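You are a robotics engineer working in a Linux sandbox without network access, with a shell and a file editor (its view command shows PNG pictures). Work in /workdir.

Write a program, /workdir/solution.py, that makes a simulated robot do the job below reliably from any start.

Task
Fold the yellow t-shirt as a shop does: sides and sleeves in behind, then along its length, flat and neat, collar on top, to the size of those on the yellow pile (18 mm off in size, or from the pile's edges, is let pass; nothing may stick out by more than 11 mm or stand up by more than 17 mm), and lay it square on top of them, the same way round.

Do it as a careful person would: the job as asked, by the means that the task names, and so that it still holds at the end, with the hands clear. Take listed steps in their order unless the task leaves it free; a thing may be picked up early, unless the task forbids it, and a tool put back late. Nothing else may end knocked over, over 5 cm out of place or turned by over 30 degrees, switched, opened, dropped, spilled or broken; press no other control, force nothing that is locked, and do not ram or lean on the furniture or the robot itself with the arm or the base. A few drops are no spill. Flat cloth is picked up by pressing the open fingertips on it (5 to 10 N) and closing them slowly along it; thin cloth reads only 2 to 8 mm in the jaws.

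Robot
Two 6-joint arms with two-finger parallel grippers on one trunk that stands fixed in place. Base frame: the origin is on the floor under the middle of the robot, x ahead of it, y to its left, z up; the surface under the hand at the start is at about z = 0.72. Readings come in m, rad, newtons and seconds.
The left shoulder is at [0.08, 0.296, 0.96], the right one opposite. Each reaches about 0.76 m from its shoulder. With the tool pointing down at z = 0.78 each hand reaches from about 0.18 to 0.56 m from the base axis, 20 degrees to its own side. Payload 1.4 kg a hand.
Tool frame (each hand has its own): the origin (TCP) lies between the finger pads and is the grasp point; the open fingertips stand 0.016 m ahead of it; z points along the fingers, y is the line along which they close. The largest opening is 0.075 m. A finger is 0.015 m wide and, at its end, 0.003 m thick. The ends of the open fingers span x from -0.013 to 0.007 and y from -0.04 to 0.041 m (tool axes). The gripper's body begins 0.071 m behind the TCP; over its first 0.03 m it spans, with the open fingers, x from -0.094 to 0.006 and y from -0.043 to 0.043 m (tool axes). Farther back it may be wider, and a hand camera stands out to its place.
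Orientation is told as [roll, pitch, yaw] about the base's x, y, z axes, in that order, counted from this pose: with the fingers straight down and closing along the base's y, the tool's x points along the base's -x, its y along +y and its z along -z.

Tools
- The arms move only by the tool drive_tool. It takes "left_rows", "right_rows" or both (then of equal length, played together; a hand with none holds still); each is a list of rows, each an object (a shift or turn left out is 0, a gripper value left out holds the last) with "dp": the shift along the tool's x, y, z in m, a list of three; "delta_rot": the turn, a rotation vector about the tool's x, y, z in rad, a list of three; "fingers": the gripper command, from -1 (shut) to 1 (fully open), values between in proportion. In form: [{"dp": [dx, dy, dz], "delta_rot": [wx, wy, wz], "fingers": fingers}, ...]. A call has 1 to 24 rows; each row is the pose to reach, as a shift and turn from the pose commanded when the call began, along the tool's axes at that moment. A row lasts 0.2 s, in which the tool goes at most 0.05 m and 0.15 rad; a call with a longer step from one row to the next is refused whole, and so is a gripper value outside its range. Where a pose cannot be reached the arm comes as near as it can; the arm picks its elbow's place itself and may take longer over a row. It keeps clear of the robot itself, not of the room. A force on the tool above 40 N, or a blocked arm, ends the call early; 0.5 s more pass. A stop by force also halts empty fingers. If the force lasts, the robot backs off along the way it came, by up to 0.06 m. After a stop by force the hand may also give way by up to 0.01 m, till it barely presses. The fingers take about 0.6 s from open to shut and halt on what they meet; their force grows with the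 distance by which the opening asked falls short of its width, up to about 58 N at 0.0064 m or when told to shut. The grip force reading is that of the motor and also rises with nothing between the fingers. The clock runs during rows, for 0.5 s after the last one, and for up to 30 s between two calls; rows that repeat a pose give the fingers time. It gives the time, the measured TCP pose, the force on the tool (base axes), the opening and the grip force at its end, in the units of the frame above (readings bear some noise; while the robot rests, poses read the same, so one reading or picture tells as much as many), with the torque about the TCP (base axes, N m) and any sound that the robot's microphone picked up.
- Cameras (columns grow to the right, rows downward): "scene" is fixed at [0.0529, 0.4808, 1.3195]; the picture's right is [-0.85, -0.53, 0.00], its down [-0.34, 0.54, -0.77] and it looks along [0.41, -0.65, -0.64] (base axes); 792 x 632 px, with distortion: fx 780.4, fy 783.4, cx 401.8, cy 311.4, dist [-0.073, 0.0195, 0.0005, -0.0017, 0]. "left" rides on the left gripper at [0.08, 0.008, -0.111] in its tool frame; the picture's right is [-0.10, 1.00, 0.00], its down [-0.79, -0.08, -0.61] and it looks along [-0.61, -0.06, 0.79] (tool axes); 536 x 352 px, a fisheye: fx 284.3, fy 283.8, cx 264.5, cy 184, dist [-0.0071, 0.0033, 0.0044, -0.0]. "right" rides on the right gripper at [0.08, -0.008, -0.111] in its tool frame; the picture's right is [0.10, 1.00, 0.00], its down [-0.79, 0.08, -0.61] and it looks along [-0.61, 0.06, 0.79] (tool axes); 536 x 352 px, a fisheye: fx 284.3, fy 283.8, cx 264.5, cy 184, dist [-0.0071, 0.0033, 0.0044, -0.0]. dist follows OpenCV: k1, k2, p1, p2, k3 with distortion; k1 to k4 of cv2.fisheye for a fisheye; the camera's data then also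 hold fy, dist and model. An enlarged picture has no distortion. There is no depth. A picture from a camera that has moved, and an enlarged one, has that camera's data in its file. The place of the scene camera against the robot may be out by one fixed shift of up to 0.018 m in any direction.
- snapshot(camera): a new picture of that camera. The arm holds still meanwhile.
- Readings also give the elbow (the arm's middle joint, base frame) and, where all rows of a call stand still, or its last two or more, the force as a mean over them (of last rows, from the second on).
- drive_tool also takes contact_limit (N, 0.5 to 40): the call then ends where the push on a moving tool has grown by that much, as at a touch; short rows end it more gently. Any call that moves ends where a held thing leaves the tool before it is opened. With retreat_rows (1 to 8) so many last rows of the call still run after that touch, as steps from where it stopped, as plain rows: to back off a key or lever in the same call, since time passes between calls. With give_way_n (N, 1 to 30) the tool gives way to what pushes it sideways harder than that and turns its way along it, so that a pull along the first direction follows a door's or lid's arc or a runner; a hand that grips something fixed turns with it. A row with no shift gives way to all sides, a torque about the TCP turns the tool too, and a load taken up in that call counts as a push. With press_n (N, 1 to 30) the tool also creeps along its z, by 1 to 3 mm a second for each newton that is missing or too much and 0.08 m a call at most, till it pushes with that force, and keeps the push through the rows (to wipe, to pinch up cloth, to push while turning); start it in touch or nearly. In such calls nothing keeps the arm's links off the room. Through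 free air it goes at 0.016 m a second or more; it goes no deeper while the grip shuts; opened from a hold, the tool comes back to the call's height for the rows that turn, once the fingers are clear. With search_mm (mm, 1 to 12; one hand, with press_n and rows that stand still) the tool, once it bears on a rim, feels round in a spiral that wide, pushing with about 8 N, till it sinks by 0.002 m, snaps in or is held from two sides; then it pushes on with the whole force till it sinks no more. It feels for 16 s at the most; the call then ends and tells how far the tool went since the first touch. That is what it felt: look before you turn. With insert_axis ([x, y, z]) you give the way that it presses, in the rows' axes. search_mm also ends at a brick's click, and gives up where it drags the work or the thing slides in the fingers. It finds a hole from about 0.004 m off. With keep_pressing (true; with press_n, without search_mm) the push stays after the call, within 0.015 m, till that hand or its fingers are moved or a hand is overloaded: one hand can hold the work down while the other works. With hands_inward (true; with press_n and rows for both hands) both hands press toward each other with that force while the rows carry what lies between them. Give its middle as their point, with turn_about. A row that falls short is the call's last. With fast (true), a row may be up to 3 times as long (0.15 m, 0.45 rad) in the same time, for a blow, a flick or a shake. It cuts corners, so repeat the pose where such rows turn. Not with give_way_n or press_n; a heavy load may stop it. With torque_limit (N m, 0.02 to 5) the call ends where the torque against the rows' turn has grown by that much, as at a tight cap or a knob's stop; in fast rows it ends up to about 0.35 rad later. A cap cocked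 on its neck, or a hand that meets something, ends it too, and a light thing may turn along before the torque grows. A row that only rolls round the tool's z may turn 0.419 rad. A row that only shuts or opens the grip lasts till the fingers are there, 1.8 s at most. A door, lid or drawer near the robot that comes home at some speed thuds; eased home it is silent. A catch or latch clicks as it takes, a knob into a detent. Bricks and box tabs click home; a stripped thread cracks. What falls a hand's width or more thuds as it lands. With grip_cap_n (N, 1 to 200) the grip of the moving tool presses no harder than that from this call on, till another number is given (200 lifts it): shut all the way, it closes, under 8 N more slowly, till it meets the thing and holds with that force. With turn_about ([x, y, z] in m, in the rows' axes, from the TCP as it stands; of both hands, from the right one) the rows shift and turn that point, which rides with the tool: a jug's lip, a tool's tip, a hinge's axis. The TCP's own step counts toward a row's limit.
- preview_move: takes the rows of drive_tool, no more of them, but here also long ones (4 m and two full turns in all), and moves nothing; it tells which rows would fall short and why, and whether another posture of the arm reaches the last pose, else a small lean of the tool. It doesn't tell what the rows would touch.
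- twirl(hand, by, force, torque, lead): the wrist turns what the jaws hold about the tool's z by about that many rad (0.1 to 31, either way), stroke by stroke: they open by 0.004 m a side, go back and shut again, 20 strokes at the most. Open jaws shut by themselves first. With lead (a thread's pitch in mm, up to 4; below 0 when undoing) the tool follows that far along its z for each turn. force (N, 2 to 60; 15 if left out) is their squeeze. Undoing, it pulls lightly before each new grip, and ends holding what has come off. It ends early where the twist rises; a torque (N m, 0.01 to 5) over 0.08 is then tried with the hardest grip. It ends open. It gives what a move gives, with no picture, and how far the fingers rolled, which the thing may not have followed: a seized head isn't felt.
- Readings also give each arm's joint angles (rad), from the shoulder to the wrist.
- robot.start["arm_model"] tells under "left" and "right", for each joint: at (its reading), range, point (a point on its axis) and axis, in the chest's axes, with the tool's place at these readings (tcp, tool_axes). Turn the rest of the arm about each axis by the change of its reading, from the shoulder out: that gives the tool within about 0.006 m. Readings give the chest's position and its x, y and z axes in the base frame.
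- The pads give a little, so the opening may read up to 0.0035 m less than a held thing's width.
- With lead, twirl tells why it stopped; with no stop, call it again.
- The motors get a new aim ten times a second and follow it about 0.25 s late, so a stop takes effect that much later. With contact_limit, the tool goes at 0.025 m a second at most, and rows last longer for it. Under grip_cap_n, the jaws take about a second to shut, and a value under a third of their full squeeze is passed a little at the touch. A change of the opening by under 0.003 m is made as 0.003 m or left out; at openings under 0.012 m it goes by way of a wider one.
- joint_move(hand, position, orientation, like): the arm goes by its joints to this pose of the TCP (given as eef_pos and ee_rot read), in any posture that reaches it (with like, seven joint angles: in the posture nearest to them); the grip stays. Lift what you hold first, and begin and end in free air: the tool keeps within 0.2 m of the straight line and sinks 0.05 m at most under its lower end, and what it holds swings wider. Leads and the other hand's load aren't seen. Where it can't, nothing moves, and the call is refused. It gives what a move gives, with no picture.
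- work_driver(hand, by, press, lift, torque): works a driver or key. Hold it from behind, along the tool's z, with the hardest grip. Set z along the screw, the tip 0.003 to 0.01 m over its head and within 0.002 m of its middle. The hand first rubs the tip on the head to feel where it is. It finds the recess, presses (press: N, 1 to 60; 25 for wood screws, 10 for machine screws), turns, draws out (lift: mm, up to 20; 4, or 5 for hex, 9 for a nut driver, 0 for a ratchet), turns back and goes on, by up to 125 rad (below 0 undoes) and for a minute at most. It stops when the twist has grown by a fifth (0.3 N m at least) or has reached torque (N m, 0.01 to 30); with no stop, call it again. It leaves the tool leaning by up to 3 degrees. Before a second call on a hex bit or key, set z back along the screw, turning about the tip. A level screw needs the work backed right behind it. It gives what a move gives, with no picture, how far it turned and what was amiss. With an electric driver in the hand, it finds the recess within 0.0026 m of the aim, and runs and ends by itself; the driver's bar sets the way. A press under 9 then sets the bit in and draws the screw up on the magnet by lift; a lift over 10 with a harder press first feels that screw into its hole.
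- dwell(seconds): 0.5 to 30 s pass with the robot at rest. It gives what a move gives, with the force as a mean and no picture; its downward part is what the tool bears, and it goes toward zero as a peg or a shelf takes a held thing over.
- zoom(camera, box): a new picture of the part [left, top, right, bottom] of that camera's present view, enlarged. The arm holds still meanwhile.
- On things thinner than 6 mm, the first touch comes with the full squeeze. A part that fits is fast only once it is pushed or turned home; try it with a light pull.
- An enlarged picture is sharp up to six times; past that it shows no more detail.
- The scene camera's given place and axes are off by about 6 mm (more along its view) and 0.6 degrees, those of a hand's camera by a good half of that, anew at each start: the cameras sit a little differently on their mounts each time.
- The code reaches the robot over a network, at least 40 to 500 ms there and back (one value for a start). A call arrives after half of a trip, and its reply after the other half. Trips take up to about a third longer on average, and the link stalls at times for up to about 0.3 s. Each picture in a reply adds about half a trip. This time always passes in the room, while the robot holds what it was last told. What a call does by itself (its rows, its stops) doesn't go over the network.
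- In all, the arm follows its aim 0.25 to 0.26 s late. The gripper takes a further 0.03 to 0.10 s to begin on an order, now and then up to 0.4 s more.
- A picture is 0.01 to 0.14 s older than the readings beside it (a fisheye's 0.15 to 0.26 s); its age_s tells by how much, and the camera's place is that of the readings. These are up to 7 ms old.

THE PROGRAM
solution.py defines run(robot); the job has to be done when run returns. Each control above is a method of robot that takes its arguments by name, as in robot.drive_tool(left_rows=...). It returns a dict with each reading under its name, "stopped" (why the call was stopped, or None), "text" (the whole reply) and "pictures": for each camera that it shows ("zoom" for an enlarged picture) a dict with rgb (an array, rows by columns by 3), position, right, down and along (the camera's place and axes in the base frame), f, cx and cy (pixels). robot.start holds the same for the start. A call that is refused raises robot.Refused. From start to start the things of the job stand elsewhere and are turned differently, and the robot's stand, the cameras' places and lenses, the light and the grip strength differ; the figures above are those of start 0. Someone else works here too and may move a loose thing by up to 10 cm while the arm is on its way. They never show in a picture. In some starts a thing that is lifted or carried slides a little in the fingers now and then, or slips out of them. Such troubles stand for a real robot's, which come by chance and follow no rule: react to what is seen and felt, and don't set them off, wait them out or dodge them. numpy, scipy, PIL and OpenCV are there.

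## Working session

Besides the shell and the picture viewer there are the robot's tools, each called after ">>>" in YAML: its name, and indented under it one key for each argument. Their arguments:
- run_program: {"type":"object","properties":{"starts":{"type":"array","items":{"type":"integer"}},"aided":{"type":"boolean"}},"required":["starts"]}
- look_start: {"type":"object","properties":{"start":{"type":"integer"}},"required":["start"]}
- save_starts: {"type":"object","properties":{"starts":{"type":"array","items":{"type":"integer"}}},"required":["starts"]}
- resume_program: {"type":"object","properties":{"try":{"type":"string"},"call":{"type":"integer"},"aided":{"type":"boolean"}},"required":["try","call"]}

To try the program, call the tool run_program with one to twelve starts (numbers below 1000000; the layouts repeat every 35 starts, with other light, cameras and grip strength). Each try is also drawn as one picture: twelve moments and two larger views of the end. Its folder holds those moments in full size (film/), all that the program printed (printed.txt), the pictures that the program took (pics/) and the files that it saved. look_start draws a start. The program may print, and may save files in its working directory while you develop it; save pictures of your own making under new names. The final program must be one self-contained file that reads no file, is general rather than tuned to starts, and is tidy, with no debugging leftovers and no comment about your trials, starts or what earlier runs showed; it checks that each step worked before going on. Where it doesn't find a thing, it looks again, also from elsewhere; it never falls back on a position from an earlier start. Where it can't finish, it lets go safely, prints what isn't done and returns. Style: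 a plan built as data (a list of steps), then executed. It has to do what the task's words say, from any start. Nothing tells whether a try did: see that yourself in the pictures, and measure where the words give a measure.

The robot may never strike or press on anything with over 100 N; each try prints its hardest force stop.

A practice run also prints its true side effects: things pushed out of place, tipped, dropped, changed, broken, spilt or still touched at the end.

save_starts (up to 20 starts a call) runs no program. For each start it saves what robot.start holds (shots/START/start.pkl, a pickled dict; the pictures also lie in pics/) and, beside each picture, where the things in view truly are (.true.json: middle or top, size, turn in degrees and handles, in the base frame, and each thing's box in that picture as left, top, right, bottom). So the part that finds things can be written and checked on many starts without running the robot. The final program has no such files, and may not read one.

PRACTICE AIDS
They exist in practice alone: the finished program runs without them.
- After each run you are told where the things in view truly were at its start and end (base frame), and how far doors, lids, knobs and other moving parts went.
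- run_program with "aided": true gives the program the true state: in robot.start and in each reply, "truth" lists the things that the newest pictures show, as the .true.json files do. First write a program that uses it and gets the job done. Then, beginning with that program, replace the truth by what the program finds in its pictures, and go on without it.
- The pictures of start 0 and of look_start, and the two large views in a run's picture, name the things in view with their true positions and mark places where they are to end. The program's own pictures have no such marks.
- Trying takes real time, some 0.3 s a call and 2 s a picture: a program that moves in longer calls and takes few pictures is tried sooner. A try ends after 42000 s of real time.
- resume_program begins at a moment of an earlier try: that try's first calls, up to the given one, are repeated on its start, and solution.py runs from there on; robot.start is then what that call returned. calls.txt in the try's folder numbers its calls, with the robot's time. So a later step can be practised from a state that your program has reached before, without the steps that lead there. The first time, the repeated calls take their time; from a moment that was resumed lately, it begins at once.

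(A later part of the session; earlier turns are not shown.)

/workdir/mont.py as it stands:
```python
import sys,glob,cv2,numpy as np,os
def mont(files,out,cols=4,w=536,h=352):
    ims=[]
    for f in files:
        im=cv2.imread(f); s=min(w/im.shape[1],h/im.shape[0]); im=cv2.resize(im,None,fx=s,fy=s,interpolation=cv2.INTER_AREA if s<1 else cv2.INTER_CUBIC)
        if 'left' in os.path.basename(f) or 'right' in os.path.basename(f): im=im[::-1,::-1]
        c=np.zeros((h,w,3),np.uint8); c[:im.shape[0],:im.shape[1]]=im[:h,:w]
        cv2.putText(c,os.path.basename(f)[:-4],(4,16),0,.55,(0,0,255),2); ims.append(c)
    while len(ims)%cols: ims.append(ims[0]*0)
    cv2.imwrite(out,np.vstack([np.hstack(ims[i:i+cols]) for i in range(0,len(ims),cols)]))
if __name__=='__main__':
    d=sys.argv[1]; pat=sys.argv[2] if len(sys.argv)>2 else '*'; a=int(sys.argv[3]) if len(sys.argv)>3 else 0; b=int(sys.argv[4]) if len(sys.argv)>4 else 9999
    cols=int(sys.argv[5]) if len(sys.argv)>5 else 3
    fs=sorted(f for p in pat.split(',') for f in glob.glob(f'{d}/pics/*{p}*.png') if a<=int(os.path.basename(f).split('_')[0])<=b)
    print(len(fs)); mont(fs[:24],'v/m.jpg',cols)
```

```bash
cd /workdir; for s in 5 40 75 110 145 180; do echo == $s; grep -v worst runs/008_start$s/printed.txt | sed -n '5,22p' | sed 's/rerr \[[^]]*\]//' | cut -c1-150 | grep -v -E '^(b|lay1) t'; done; python3 - <<'E'
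from mont import *
fs=[]
for s in [5,40,75,110,145,180]: fs+=sorted(glob.glob(f'runs/008_start{s}/pics/*.png'))[3:5]
mont(fs,'v/m.jpg',4,400,263)
E
```

```text
== 5
     left tip [0.602  0.1201 0.7562] err [-0.2 10.8 11.2]  F [-9.1, 7.2, 2.0] open 0.06 0.0
     right tip [0.2126 0.1112 0.7438] err [ 5.5 -3.7 -1.3]  F [1.4, -8.6, 0.4] open 0.06 0.1
    >> left hand out of reach, approached as far as the arm can: row 5 (row 5: the arm would meet the other arm; short by 0.01 m and 0.0 rad)
c t=4.4 real=13 
     left tip [0.6017 0.1215 0.7502] err [-0.4 12.2 18.3]  F [-7.6, 9.3, 1.2] open 0.06 0.0
     right tip [0.2136 0.1157 0.7349] err [6.4 0.7 2.9]  F [2.4, -14.9, 2.4] open 0.06 0.1
    >> left hand out of reach, approached as far as the arm can: row 1 (row 1: the arm would meet the other arm; short by 0.022 m and 0.017 rad)
press t=6.3 real=46 
     left tip [0.6067 0.1187 0.7426] err [ 4.9 -2.8 -7.7]  F [-8.6, 7.0, 1.8] open 0.06 0.1
     right tip [0.2107 0.1118 0.7225] err [ -2.7  -3.8 -12.5]  F [6.9, -12.0, 3.0] open 0.06 0.0
close t=12.3 real=249 stopped in row 4 (left hand): the arm was blocked (forearm on the other arm); the commanded pose is now the measured one
     left tip [0.6175 0.1241 0.7403] err [10.5  5.4 -2.6]  F [-5.4, 3.9, 1.0] open 0.02 0.0
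     right tip [0.1886 0.1048 0.7233] err [-20.   -6.9   0. ]  F [0.3, -6.2, 0.9] open 0.0202 0.2
lift t=13.8 real=289 
     left tip [0.6113 0.1223 0.7358] err [ 213.  -119.6 -403.4]  F [5.9, 3.4, -0.3] open 0.02 0.0
     right tip [0.2022 0.1038 0.7235] err [ -90.   244.3 -414.8]  F [3.6, -5.6, -3.3] open 0.0202 0.1
    >> left hand out of reach, approached as far as the arm can: row 2 (row 2: the arm would meet the other arm; short by 0.012 m and 0.017 rad)
== 40
     left tip [0.5919 0.1154 0.7709] err [-10.3   6.2  25.9]  F [6.4, -2.8, 0.0] open 0.06 0.1
     right tip [0.2164 0.0951 0.769 ] err [  9.2 -19.7  24. ]  F [1.7, 1.3, -0.1] open 0.06 0.0
c t=5.2 real=15 
     left tip [0.6035 0.1169 0.7458] err [ 1.3  7.7 13.8]  F [-6.7, 6.6, 0.9] open 0.06 0.0
     right tip [0.215  0.1108 0.7347] err [ 7.8 -4.2  2.7]  F [-1.0, -14.3, 2.2] open 0.06 0.0
    >> left hand out of reach, approached as far as the arm can: row 1 (row 1: the arm would meet the other arm; short by 0.013 m and 0.0 rad)
press t=7.2 real=53 
     left tip [0.6111 0.114  0.7404] err [ 7.4 -2.8 -5.5]  F [-14.5, 8.7, 4.4] open 0.06 0.1
     right tip [0.2082 0.1082 0.7223] err [ -6.3  -2.5 -12.6]  F [6.6, -8.1, 3.8] open 0.06 0.0
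close t=11.4 real=206 stopped in row 7 (left hand): the arm was blocked (forearm on the other arm); the commanded pose is now the measured one
     left tip [0.6177 0.122  0.7399] err [ 6.4  7.9 -0.7]  F [8.1, -0.4, -1.3] open 0.0 44.2
     right tip [0.1923 0.1039 0.7243] err [-14.4  -4.2   1.4]  F [-1.2, -5.8, 1.9] open 0.0044 57.0
lift t=13.4 real=279 stopped in row 2 (left hand): the arm was blocked (forearm on the other arm); the commanded pose is now the measured one
     left tip [0.6145 0.1225 0.737 ] err [ 216.1 -119.4 -402.3]  F [-5.3, 2.6, 1.9] open 0.0 44.1
     right tip [0.1974 0.1028 0.7245] err [ -94.2  243.2 -413.9]  F [-2.4, -7.5, 1.8] open 0.0044 57.2
     left tip [0.5865 0.1944 0.9325] err [-0.7 -1.2  0.4]  F [-5.4, 1.3, -1.4] open 0.0 43.7
== 75
     left tip [0.5998 0.1207 0.7552] err [-2.4 11.4 10.2]  F [-4.4, 6.9, -1.4] open 0.045 0.0
     right tip [0.2141 0.113  0.7462] err [ 6.9 -2.   1.1]  F [-1.1, -11.8, 2.8] open 0.045 0.0
    >> left hand out of reach, approached as far as the arm can: row 6 (row 6: the arm would meet the other arm; short by 0.012 m and 0.0 rad)
c t=4.4 real=10 
     left tip [0.6022 0.1204 0.75  ] err [-0.  11.1 18. ]  F [-3.2, 6.7, 0.0] open 0.045 0.1
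     right tip [0.2123 0.1145 0.7328] err [ 5.1 -0.4  0.7]  F [4.1, -10.3, 3.1] open 0.045 0.0
    >> left hand out of reach, approached as far as the arm can: row 1 (row 1: the arm would meet the other arm; short by 0.019 m and 0.017 rad)
press t=6.1 real=50 
     left tip [0.6079 0.1174 0.7429] err [ 5.6 -3.  -7.1]  F [-9.5, 8.8, 3.8] open 0.045 0.1
     right tip [0.206  0.1111 0.7219] err [ -5.7  -3.3 -11. ]  F [6.8, -10.2, 5.2] open 0.045 0.0
close t=8.9 real=157 
     left tip [0.6144 0.1156 0.7437] err [ 6.3 -1.7  0.5]  F [-19.3, 12.5, 5.9] open 0.0 43.8
     right tip [0.1896 0.1061 0.7214] err [-15.1  -4.9  -1.1]  F [10.3, -11.2, 10.3] open 0.0029 46.4
lift t=9.7 real=189 stopped in row 1 (left hand): the arm was blocked (forearm on the other arm); the commanded pose is now the measured one
     left tip [0.6157 0.1187 0.7447] err [ 217.2 -123.2 -402.1]  F [0.3, 1.9, 0.5] open 0.0 43.6
     right tip [0.1878 0.1026 0.7233] err [-102.7  243.2 -422.7]  F [-0.1, -4.8, 0.3] open 0.0029 46.5
    >> left hand out of reach, approached as far as the arm can: row 1 (row 1: the arm would meet the other arm; short by 0.011 m and 0.017 rad)
== 110
     left tip [0.5902 0.1189 0.7713] err [-12.    9.7  26.3]  F [7.1, -2.2, -0.6] open 0.075 0.0
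     right tip [0.2157 0.0942 0.7694] err [  8.6 -20.7  24.3]  F [2.3, 2.3, 0.4] open 0.075 0.1
c t=4.7 real=17 
     left tip [0.6078 0.1145 0.7408] err [5.3 5.3 8.7]  F [-11.0, 7.7, 1.8] open 0.075 0.1
     right tip [0.2106 0.1076 0.7286] err [ 3.5 -7.1 -3.5]  F [-0.2, -15.2, -1.1] open 0.075 0.0
press t=6.7 real=80 
     left tip [0.6117 0.1129 0.7388] err [ 3.8 -1.6 -2. ]  F [-12.7, 7.3, 4.1] open 0.075 0.1
     right tip [0.2048 0.1073 0.7223] err [-5.4 -0.5 -6.4]  F [6.3, -8.1, 5.0] open 0.075 0.1
close t=14.5 real=333 stopped in row 5 (right hand): the arm was blocked (forearm on the other arm); the commanded pose is now the measured one
     left tip [0.6219 0.1181 0.7402] err [10.   5.2  1.1]  F [-9.2, 5.0, 3.1] open 0.013 0.1
     right tip [0.1761 0.1006 0.7225] err [-26.3  -6.7  -0.7]  F [-2.4, -5.5, 1.2] open 0.0111 1.0
lift t=16.4 real=388 
     left tip [0.6033 0.1221 0.724 ] err [ 199.9 -118.8 -402.7]  F [15.6, 3.2, -3.6] open 0.013 0.0
     right tip [0.2005 0.1088 0.728 ] err [ -88.2  247.5 -397.9]  F [-5.2, -12.9, 2.3] open 0.0111 1.2
    >> right hand out of reach, approached as far as the arm can: row 2 (row 2: the arm would meet the other arm; short by 0.015 m and 0.087 rad)
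lift t=17.4 real=413 
     left tip [0.6008 0.1062 0.7374] err [ 202.5 -135.4 -394.3]  F [-7.8, 3.7, 1.1] open 0.013 0.1
== 145
     left tip [0.6   0.122 0.755] err [-2.1 12.7 10. ]  F [-7.2, 7.3, 0.5] open 0.06 0.1
     right tip [0.2143 0.1111 0.7447] err [ 7.2 -3.7 -0.4]  F [-1.1, -12.3, 1.4] open 0.06 0.0
    >> left hand out of reach, approached as far as the arm can: row 5 (row 5: the arm would meet the other arm; short by 0.012 m and 0.0 rad)
c t=4.6 real=10 
     left tip [0.602  0.1204 0.7511] err [-0.1 11.1 19.1]  F [7.6, 2.9, -1.4] open 0.06 0.0
     right tip [0.2148 0.1158 0.7352] err [7.5 0.8 3.2]  F [5.9, -12.2, 2.7] open 0.06 0.0
    >> left hand out of reach, approached as far as the arm can: row 1 (row 1: the arm would meet the other arm; short by 0.021 m and 0.0 rad)
press t=6.5 real=41 
     left tip [0.6059 0.1189 0.7399] err [  3.8  -1.5 -11.2]  F [-7.7, 6.6, 1.5] open 0.06 0.1
     right tip [0.2135 0.1133 0.7228] err [ -1.2  -2.4 -12.5]  F [10.3, -7.2, 2.2] open 0.06 0.1
close t=9.6 real=156 stopped in row 5 (left hand): the arm was blocked (forearm on the other arm); the commanded pose is now the measured one
     left tip [0.6174 0.1196 0.7477] err [11.1  0.8  7.5]  F [-2.2, 2.1, 2.3] open 0.01 0.0
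     right tip [0.1921 0.1033 0.7226] err [-19.3  -9.9  -0.9]  F [3.1, -3.9, -1.1] open 0.0093 0.8
lift t=11.1 real=210 stopped in row 3 (left hand): the arm was blocked (forearm on the other arm); the commanded pose is now the measured one
     left tip [0.6132 0.1228 0.741 ] err [ 214.8 -119.1 -398.3]  F [-8.4, 4.9, 1.5] open 0.01 0.0
     right tip [0.1992 0.1043 0.7235] err [ -92.4  244.7 -414.9]  F [-0.1, -2.1, 0.2] open 0.0092 0.2
    >> left hand out of reach, approached as far as the arm can: row 2 (row 2: the arm would meet the other arm; short by 0.007 m and 0.017 rad)
== 180
     left tip [0.5997 0.1227 0.746 ] err [-2.4 13.4  1.1]  F [-10.6, 8.4, 2.2] open 0.0449 0.0
     right tip [0.2124 0.1104 0.743 ] err [ 5.4 -4.4 -2.1]  F [-0.9, -11.5, -1.2] open 0.0449 0.1
    >> left hand out of reach, approached as far as the arm can: row 5 (row 5: the arm would meet the other arm; short by 0.005 m and 0.0 rad)
c t=4.8 real=11 
     left tip [0.6006 0.1234 0.7444] err [-1.5 14.1 12.5]  F [0.2, 5.2, 1.1] open 0.0449 0.1
     right tip [0.2137 0.1174 0.7371] err [6.5 2.4 5.1]  F [-0.1, -15.3, 2.9] open 0.0449 0.1
    >> left hand out of reach, approached as far as the arm can: row 1 (row 1: the arm would meet the other arm; short by 0.017 m and 0.017 rad)
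press t=6.6 real=43 
     left tip [0.6052 0.1215 0.7327] err [  4.6  -1.9 -11.8]  F [-6.4, 6.7, 1.7] open 0.0449 0.0
     right tip [0.213  0.1142 0.7231] err [ -0.7  -3.1 -14.1]  F [7.5, -10.4, 0.7] open 0.0449 0.1
close t=11.4 real=221 
     left tip [0.6117 0.1214 0.7276] err [ 6.3  0.  -5.3]  F [-15.2, 10.8, 5.2] open 0.0 44.1
     right tip [0.1949 0.1097 0.7212] err [-16.6  -4.4  -2.4]  F [7.4, -12.5, 10.8] open 0.003 40.0
lift t=12.5 real=261 stopped in row 1 (left hand): the arm was blocked (forearm on the other arm); the commanded pose is now the measured one
     left tip [0.6135 0.1244 0.7297] err [ 215.2 -117.4 -417. ]  F [0.3, 1.8, 0.9] open 0.0 44.4
     right tip [0.1948 0.1067 0.723 ] err [ -96.3  247.2 -422.8]  F [-0.4, -5.3, 0.8] open 0.003 40.3
    >> left hand out of reach, approached as far as the arm can: row 1 (row 1: the arm would meet the other arm; short by 0.009 m and 0.0 rad)
```

View /workdir/v/m.jpg

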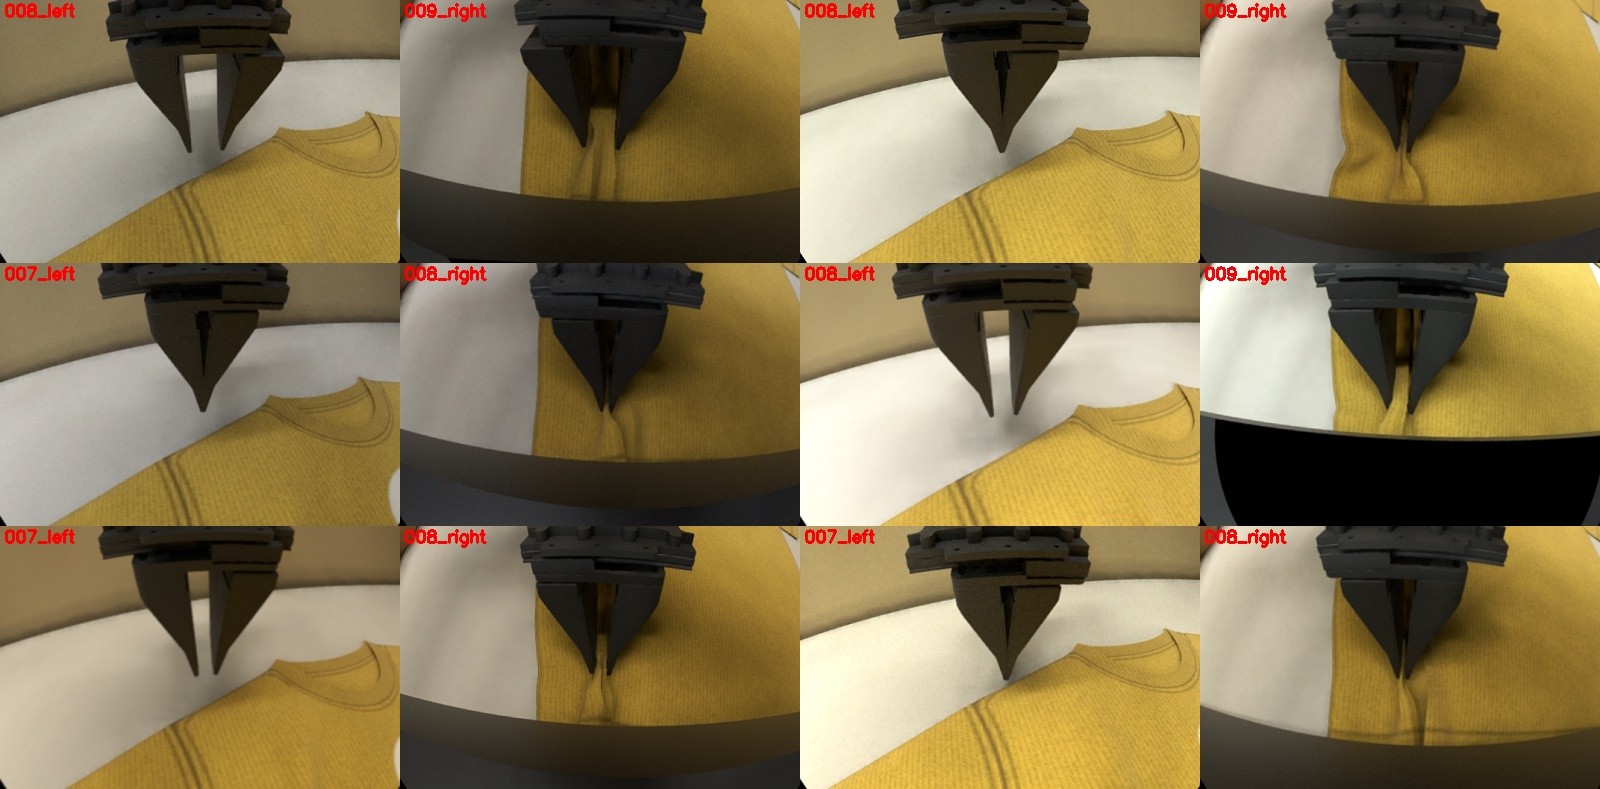

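```bash
cd /workdir; ls; ls runs; cat lib1.py
```

```text
cam.py
e1.py
e2.py
e3.py
e4.py
kin.py
lib0.py
lib1.py
mkvar.py
mont.py
pics
runs
shots
solution.py
start0
t1.py
truths.py
v
002_start1
004_start0
005_start11
006_start19
006_start23
006_start5
008_start110
008_start145
008_start180
008_start40
008_start5
008_start75
import numpy as np, pickle, time
from scipy.spatial.transform import Rotation as Rot
R0=np.diag([-1.,1,-1])
def rv(v): return Rot.from_rotvec(v).as_matrix()
def lg(R): return Rot.from_matrix(R).as_rotvec()
def rpy(r): return Rot.from_euler('xyz',r).as_matrix()@R0
H=('left','right')
def ori(yaw=0,tilt=0,lean=0):
    """yaw; tilt of the fingers towards the heading; lean of the fingers to the right of the heading (deg)"""
    return rv([0,0,np.radians(yaw)])@rv([-np.radians(lean),0,0])@rv([0,-np.radians(tilt),0])@R0
def tip(p,R): return np.array(p,float)-R[:,2]*.016,R
def fing(w): return 2*w/.075-1
def ease(n): 
    t=np.arange(1,n+1)/n; return t-np.sin(2*np.pi*t)/(2*np.pi)*.8
class Bot:
    def __init__(s,robot):
        s.r=robot; s.last=robot.start; s.log=[]; s.t0=time.time(); s.rec('start',robot.start)
    def pose(s,h): return np.array(s.last[h+'_eef_pos']),rpy(s.last[h+'_ee_rot'])
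    def tip(s,h): p,R=s.pose(h); return p+R[:,2]*.016
    def rec(s,tag,r,**kw):
        d=dict(r); d['tag']=tag; d.update(kw); s.log.append(d)
    def save(s): pickle.dump(s.log,open('log.pkl','wb'))
    def rows(s,paths,tag='',ref=None,**kw):
        a={}
        for h,path in paths.items():
            p0,Rc=ref[h] if ref else s.pose(h); rows=[]
            for p,R,f in path:
                row={'dp':list(map(float,Rc.T@(p-p0))),'delta_rot':list(map(float,lg(Rc.T@R)))}
                if f is not None: row['fingers']=float(f)
                rows.append(row)
            a[h+'_rows']=rows
        r=s.r.drive_tool(**a,**kw); s.last=r; s.rec(tag,r)
        print(f"{tag} t={r['clock']:.1f} real={time.time()-s.t0:.0f}",r['stopped'] or '')
        for h in paths:
            print('    ',h,'tip',np.round(s.tip(h),4),'err',np.round((s.pose(h)[0]-paths[h][-1][0])*1e3,1),'rerr',np.round(np.degrees(lg(s.pose(h)[1]@paths[h][-1][1].T)),1),'F',r[h+'_force'],'open',r[h+'_opening'],r[h+'_grip_force'])
        for l in r['text'].split('\n'):
            if 'reach' in l or 'sound' in l or 'left the' in l: print('    >>',l)
        return r
    def play(s,paths,tag='',**kw):
        out={h:[] for h in paths}; prev={h:s.pose(h) for h in paths}; n=len(next(iter(paths.values())))
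        for i in range(n):
            k=int(np.ceil(max(max(np.linalg.norm(paths[h][i][0]-prev[h][0])/.048,np.linalg.norm(lg(paths[h][i][1]@prev[h][1].T))/.145,1e-6) for h in paths)))
            for h in paths:
                p,R,f=paths[h][i]; w=lg(R@prev[h][1].T)
                out[h]+=[(prev[h][0]+(p-prev[h][0])*j/k,rv(w*j/k)@prev[h][1],f) for j in range(1,k+1)]; prev[h]=(p,R)
        n=len(next(iter(out.values()))); ref=None
        for i in range(0,n,24):
            r=s.rows({h:q[i:i+24] for h,q in out.items()},tag,ref,**kw)
            if r['stopped']:break
            ref={h:q[min(n,i+24)-1][:2] for h,q in out.items()}
        return r
    def go(s,tag='',f=None,n=1,**t):
        kw={k:t.pop(k) for k in list(t) if k not in H}; paths={}
        for h,(p,R) in t.items():
            p0,Ra=s.pose(h); w=lg(R@Ra.T)
            paths[h]=[(p0+(np.array(p)-p0)*k,rv(w*k)@Ra,f) for k in (ease(n) if n>1 else [1])]
        return s.play(paths,tag,**kw)
    def still(s,hs,fs,tag='',**kw): return s.rows({h:[(*s.pose(h),f) for f in fs] for h in hs},tag,**kw)
    def snap(s,*cams,tag=''):
        for cam in cams:
            r=s.r.snapshot(camera=cam); s.rec('snap '+tag,{**s.last,**r})
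def shirt_frame(t):
    c=np.array(t['own_corners'])[:,:2]; o=(c[0]+c[1])/2; u=(c[2]+c[3])/2-o; u/=np.linalg.norm(u); return o,u,np.array([-u[1],u[0]])
def bar(c,tilts):
    """c = x,y,z,heading,lean,span"""
    d=np.array([np.cos(np.radians(c[3])),np.sin(np.radians(c[3])),0])*c[5]/2
    return {'left':tip(c[:3]+d,ori(c[3],tilts[0],c[4])),'right':tip(c[:3]-d,ori(c[3],tilts[1],c[4]))}
def rod(a,t):
    c,s=np.cos(t),np.sin(t); x,y,z=a; k=1-c
    return np.array([[c+x*x*k,x*y*k-z*s,x*z*k+y*s],[x*y*k+z*s,c+y*y*k,y*z*k-x*s],[x*z*k-y*s,y*z*k+x*s,c+z*z*k]])
def lgf(R):
    w=np.array([R[2,1]-R[1,2],R[0,2]-R[2,0],R[1,0]-R[0,1]])/2; s=np.linalg.norm(w); c=(np.trace(R)-1)/2
    return w if s<1e-9 else w*np.arctan2(s,c)/s
class Chain:
    def __init__(s,m,chest=(0,0,.96)):
        k=[0,1,3,4,5,6]
        s.at=np.array(m['at'])[k];s.pt=np.array(m['point'])[k]+chest;s.ax=np.array(m['axis'])[k];s.R=np.array(m['tool_axes']).T;s.rng=np.array(m['range'])[k]+[.06,-.06]
        s.ax=s.ax/np.linalg.norm(s.ax,axis=1,keepdims=True); u,_,vt=np.linalg.svd(s.R); s.R=u@vt; s.tip=np.array(m['tcp'])+chest+s.R[:,2]*.016
        s.rng[2,0]=.45
    def fk(s,q):
        R=np.eye(3);t=np.zeros(3);P=np.zeros((6,3));A=np.zeros((6,3))
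        for i in range(6):
            P[i]=R@s.pt[i]+t;A[i]=R@s.ax[i]; R=R@rod(s.ax[i],q[i]-s.at[i]); t=P[i]-R@s.pt[i]
        return R@s.tip+t,R@s.R,P,A
    def ik(s,p,R,q=None):
        q=np.array(s.at if q is None else q,float); w=.02
        for it in range(40):
            p1,R1,P,A=s.fk(q); e=np.r_[p-p1,w*lgf(R@R1.T)]; J=np.vstack([np.cross(A,p1-P).T,w*A.T]); free=np.ones(6,bool)
            for _ in range(3):
                Jf=J*free; dq=np.linalg.solve(Jf.T@Jf+2e-5*np.eye(6),Jf.T@e)
                hit=free&(((q<=s.rng[:,0]+1e-9)&(dq<0))|((q>=s.rng[:,1]-1e-9)&(dq>0)))
                if not hit.any():break
                free&=~hit
            m=np.abs(dq).max(); q=np.clip(q+dq*min(1,.3/max(m,1e-9)),s.rng[:,0],s.rng[:,1])
            if m<1e-3:break
        p1,R1,_,_=s.fk(q); return q,p1,R1
def spline(W,n):
    from scipy.interpolate import PchipInterpolator
    W=np.array(W,float); d=np.r_[0,np.cumsum(np.linalg.norm(np.diff(W[:,:3],axis=0),axis=1))]
    return PchipInterpolator(d/d[-1],W)(ease(n))
def barpath(ch,C,f=None):
    out={h:[] for h in H}; q={h:None for h in H}; worst={h:0 for h in H}
    for c in C:
        d=np.array([np.cos(np.radians(c[3])),np.sin(np.radians(c[3])),0])*c[5]/2
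        for h,p,R in (('left',c[:3]+d,ori(c[3],c[6],c[4])),('right',c[:3]-d,ori(c[3],c[7],c[4]))):
            q[h],p1,R1=ch[h].ik(p,R,q[h]); worst[h]=max(worst[h],np.degrees(np.linalg.norm(lgf(R@R1.T)))); out[h].append((*tip(p,R1),f))
    print('worst rot',worst); return out
```

```bash
cd /workdir; cat e4.py; cat mkvar.py; cat cam.py; cat mont.py; cat truths.py
```

```text
VAR={}
def armpath(ch,h,C):
    out=[];q=None;worst=0
    for c in C:
        R=ori(*c[3:6]); q,p1,R1=ch[h].ik(c[:3],R,q); worst=max(worst,np.degrees(np.linalg.norm(lgf(R@R1.T)))); out.append((*tip(c[:3],R1),None))
    print('worst',worst); return {h:out}
def shut(b,hs,op,n=6,press=5):
    P={h:[(b.pose(h)[0]+[0,0,.0003*(i%2)+.0002],b.pose(h)[1],f) for i,f in enumerate(list(np.linspace(fing(op),-1,n+1)[1:])+[-1])] for h in hs}
    b.rows(P,'close',press_n=press)
def plan(start,t,V):
    ch={h:Chain(start['arm_model'][h]) for h in H}; cy=.05; ua=.045; ub=.44; op=V['op']
    o,u,v=shirt_frame(t); psi=np.degrees(np.arctan2(u[1],u[0]))
    a=o+u*ua+v*.118; bb=o+u*ub+v*.118; m=(a+bb)/2; sp=ub-ua
    for tl in range(0,45,3):
        R=ori(psi,tl); q,p1,R1=ch['left'].ik(np.r_[bb,.75],R)
        if np.linalg.norm(lgf(R@R1.T))<.01: break
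    hd=76; n=np.array([np.sin(np.radians(hd)),-np.cos(np.radians(hd))]); c0=np.array([.355,cy]); ridge=op/2-.003; Ht=.407-ridge
    def W(s,h,lean): return [*(c0+n*s),.722+h,hd,lean,sp,8,0]
    lift=spline([[*m,.725,psi,0,sp,tl,-12],[m[0]+.005,m[1]-.03,.82,psi+8,5,sp,tl,-8],[(m[0]+c0[0])/2,(m[1]+cy)/2-.03,.98,(psi+hd)/2,22,sp,tl/2+8,8],W(0,Ht+.04,40)],18)
    lay1=spline([W(0,Ht+.04,40),W(.03,Ht-.01,38),W(.19,Ht-.17,25)],10)
    e=V['e']
    lay2=spline([W(.19,Ht-.17,25),W(e+.115,.13,22),W(e+.022,.045,22),W(e,.015,22)],11)
    return ch,a,bb,psi,tl,[barpath(ch,c) for c in (lift,lay1,lay2)],n
def run(robot):
    b=Bot(robot); t=[x for x in robot.start['truth'] if 'neck' in x][0]
    V=VAR[int(robot.start['pictures']['left']['rgb'].sum())]; print(V); op=V['op']
    ch,a,bb,psi,tl,P,n=plan(robot.start,t,V)
    RL,RR=ori(psi,tl),ori(psi,-12)
    b.go('a',left=tip([bb[0]-.05,bb[1]+.03,.85],RL),right=tip([a[0]+.03,a[1]-.08,.85],RR),f=fing(op))
    b.go('b',left=tip([*bb,.745],RL),right=tip([*a,.745],RR),n=5)
    b.go('c',left=tip([*bb,.732],RL),right=tip([*a,.732],RR))
    b.still(H,[fing(op)]*6,'press',press_n=5)
    shut(b,H,op)
    b.snap('left','right')
    b.play(P[0],'lift'); b.snap('scene','left','right')
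    b.play(P[1],'lay1'); b.snap('scene','left','right')
    b.play(P[2],'lay2'); b.snap('scene')
    b.play({h:[(b.pose(h)[0]+np.r_[-n*k*.02,k*.06+.0005],b.pose(h)[1],fing(.04)) for k in (0,.02,.04,.4,1)] for h in H},'open')
    b.go('up',left=([.3,.25,.98],ori()),right=([.3,-.05,.98],ori()),f=1)
    b.snap('scene','left','right')
    T=b.log[-1]['truth']+b.log[-2]['truth']+b.log[-3]['truth']+robot.start['truth']
    t=[x for x in T if 'neck' in x][0]; pile=max((x for x in T if x['name'].startswith('folded')),key=lambda x:x['centre'][2]); print(t)
    o=np.array(t['own_corners'])[:2,:2].mean(0); u=np.array(t['neck'][:2])-o; u/=np.linalg.norm(u); hd=np.degrees(np.arctan2(u[1],u[0]))
    m=o+u*.245; R=ori(hd-90); op=V['op3']
    b.go('a',right=tip([*m,.76],R),n=6,f=fing(op)); b.go('c',right=tip([*m,.738],R)); b.snap('right')
    b.still(['right'],[fing(op)]*6,'press',press_n=V['F'])
    shut(b,['right'],op,press=V['F']); b.snap('right','left','scene')
    pp=pile['yaw']+90; d=np.array([np.cos(np.radians(pp)),np.sin(np.radians(pp))]); c=np.array(pile['centre'][:2]); ridge=op/2-.01
    b.play(armpath(ch,'right',spline([[*m,.73,hd-90,0,0],[*m,.85,hd-90,0,0]],5)),'lift'); b.snap('right','left','scene')
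    b.play(armpath(ch,'right',spline([[*m,.85,hd-90,0,0],[*m,1.03,hd-90,10,-10]],6)),'lift'); b.snap('right','left','scene')
    def W(s,h,lean): return [*(c+d*s),.782+h,pp-90,0,-lean]
    b.play(armpath(ch,'right',spline([[*m,1.03,hd-90,10,-10],W(.125,.27,25)],12)),'carry'); b.snap('right','scene')
    b.play(armpath(ch,'right',spline([W(.125,.27,25),W(.11,.215,25),W(.0,.12,18)],8)),'lay'); b.snap('right','scene')
    b.play(armpath(ch,'right',spline([W(0,.12,18),W(-.075+ridge,.05,10),W(-.12+ridge,.02,V['lean'])],7)),'lay'); b.snap('right','scene')
    b.play({'right':[(b.pose('right')[0]+np.r_[-d*k*.01,k*.08+.0005],b.pose('right')[1],fing(.06)) for k in (0,.02,.04,.06,.4,1)]},'open')
    b.go('up',right=([c[0]-.08,c[1],.95],ori(pp)),f=1); b.snap('right','scene')
    b.go('up',right=([c[0]-.05,c[1]+.12,.9],ori(pp-50))); b.snap('right')
    b.save()
import pickle
def keyed(d): return 'VAR='+repr({int(pickle.load(open(f'shots/{s}/start.pkl','rb'))['pictures']['left']['rgb'].sum()):v for s,v in d.items()})
import numpy as np, cv2, pickle, json
from kin import *
def camR(p):
    R=np.array([p['right'],p['down'],p['along']],float).T
    u,_,vt=np.linalg.svd(R); return u@vt
def project(p,X,R=None,t=None):
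    R=camR(p) if R is None else R; t=np.array(p['position']) if t is None else t
    c=(np.asarray(X,float)-t)@R; d=p.get('dist',np.zeros(5)); fy=p.get('fy',p['f'])
    if p.get('model')=='fisheye':
        r=np.hypot(c[...,0],c[...,1]); th=np.arctan2(r,c[...,2]); t2=th*th
        s=th*(1+t2*(d[0]+t2*(d[1]+t2*(d[2]+t2*d[3]))))/np.maximum(r,1e-9)
        return np.stack([p['cx']+p['f']*c[...,0]*s,p['cy']+fy*c[...,1]*s],-1)
    z=np.maximum(c[...,2],1e-3); x=c[...,0]/z;y=c[...,1]/z;r2=np.minimum(x*x+y*y,1.5);k=1+r2*(d[0]+r2*(d[1]+r2*d[4]))
    return np.stack([p['cx']+p['f']*(x*k+2*d[2]*x*y+d[3]*(r2+2*x*x)),p['cy']+fy*(y*k+d[2]*(r2+2*y*y)+2*d[3]*x*y)],-1)
def rays(p,uv):
    uv=np.asarray(uv,float).reshape(-1,1,2); K=np.array([[p['f'],0,p['cx']],[0,p.get('fy',p['f']),p['cy']],[0,0,1]])
    if p.get('model')=='fisheye':
        x=(uv[:,0,0]-p['cx'])/p['f'];y=(uv[:,0,1]-p['cy'])/p['fy'];rd=np.hypot(x,y);th=rd.copy();d=p['dist']
        for i in range(5):
            t2=th*th; th=rd/(1+t2*(d[0]+t2*(d[1]+t2*(d[2]+t2*d[3]))))
        s=np.sin(th)/np.maximum(rd,1e-9); return np.stack([x*s,y*s,np.cos(th)],-1)
    n=cv2.undistortPoints(uv,K,np.array(p.get('dist',np.zeros(5)),float))[:,0]; v=np.c_[n,np.ones(len(n))]; return v/np.linalg.norm(v,axis=1,keepdims=True)
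def onplane(p,uv,z,R=None,t=None):
    R=camR(p) if R is None else R; t=np.array(p['position']) if t is None else t
    d=rays(p,uv)@R.T; return t+d*((z-t[2])/d[:,2])[:,None]
def shirt_frame(t):
    c=np.array(t['own_corners'])[:,:2]; o=(c[0]+c[1])/2; u=(c[2]+c[3])/2-o; u/=np.linalg.norm(u); return o,u,np.array([-u[1],u[0]])
def truth(s):
    seen={}
    for c in ['scene','left','right']:
        for t in json.load(open(f'shots/{s}/pics/000_{c}.true.json'))['things']: seen[(t['name'],tuple(t['centre']))]=t
    return list(seen.values())
def rect(p,o,u,v,z=.724,R=None,t=None,res=.001,ur=(-.05,.55),vr=(-.33,.33)):
    U,V=np.meshgrid(np.arange(ur[1],ur[0],-res),np.arange(vr[1],vr[0],-res),indexing='ij')
    X=np.dstack([o[0]+U*u[0]+V*v[0],o[1]+U*u[1]+V*v[1],U*0+z]); m=project(p,X,R,t).astype(np.float32)
    return cv2.remap(p['rgb'],m[...,0],m[...,1],cv2.INTER_LINEAR)
import sys,glob,cv2,numpy as np,os
def mont(files,out,cols=4,w=536,h=352):
    ims=[]
    for f in files:
        im=cv2.imread(f); s=min(w/im.shape[1],h/im.shape[0]); im=cv2.resize(im,None,fx=s,fy=s,interpolation=cv2.INTER_AREA if s<1 else cv2.INTER_CUBIC)
        if 'left' in os.path.basename(f) or 'right' in os.path.basename(f): im=im[::-1,::-1]
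        c=np.zeros((h,w,3),np.uint8); c[:im.shape[0],:im.shape[1]]=im[:h,:w]
        cv2.putText(c,os.path.basename(f)[:-4],(4,16),0,.55,(0,0,255),2); ims.append(c)
    while len(ims)%cols: ims.append(ims[0]*0)
    cv2.imwrite(out,np.vstack([np.hstack(ims[i:i+cols]) for i in range(0,len(ims),cols)]))
if __name__=='__main__':
    d=sys.argv[1]; pat=sys.argv[2] if len(sys.argv)>2 else '*'; a=int(sys.argv[3]) if len(sys.argv)>3 else 0; b=int(sys.argv[4]) if len(sys.argv)>4 else 9999
    cols=int(sys.argv[5]) if len(sys.argv)>5 else 3
    fs=sorted(f for p in pat.split(',') for f in glob.glob(f'{d}/pics/*{p}*.png') if a<=int(os.path.basename(f).split('_')[0])<=b)
    print(len(fs)); mont(fs[:24],'v/m.jpg',cols)
import json,glob
for s in range(35):
    seen={}
    for c in ['scene','left','right']:
        for t in json.load(open(f'shots/{s}/pics/000_{c}.true.json'))['things']:
            seen[(t['name'],tuple(t['centre']))]=t
    print('--',s)
    for (n,c),t in sorted(seen.items()):
        if 'neck' in t: print('  ',n,c,t['own_corners'],t['neck'])
        else: print('  ',n,c,t.get('size'),t.get('yaw'))
```

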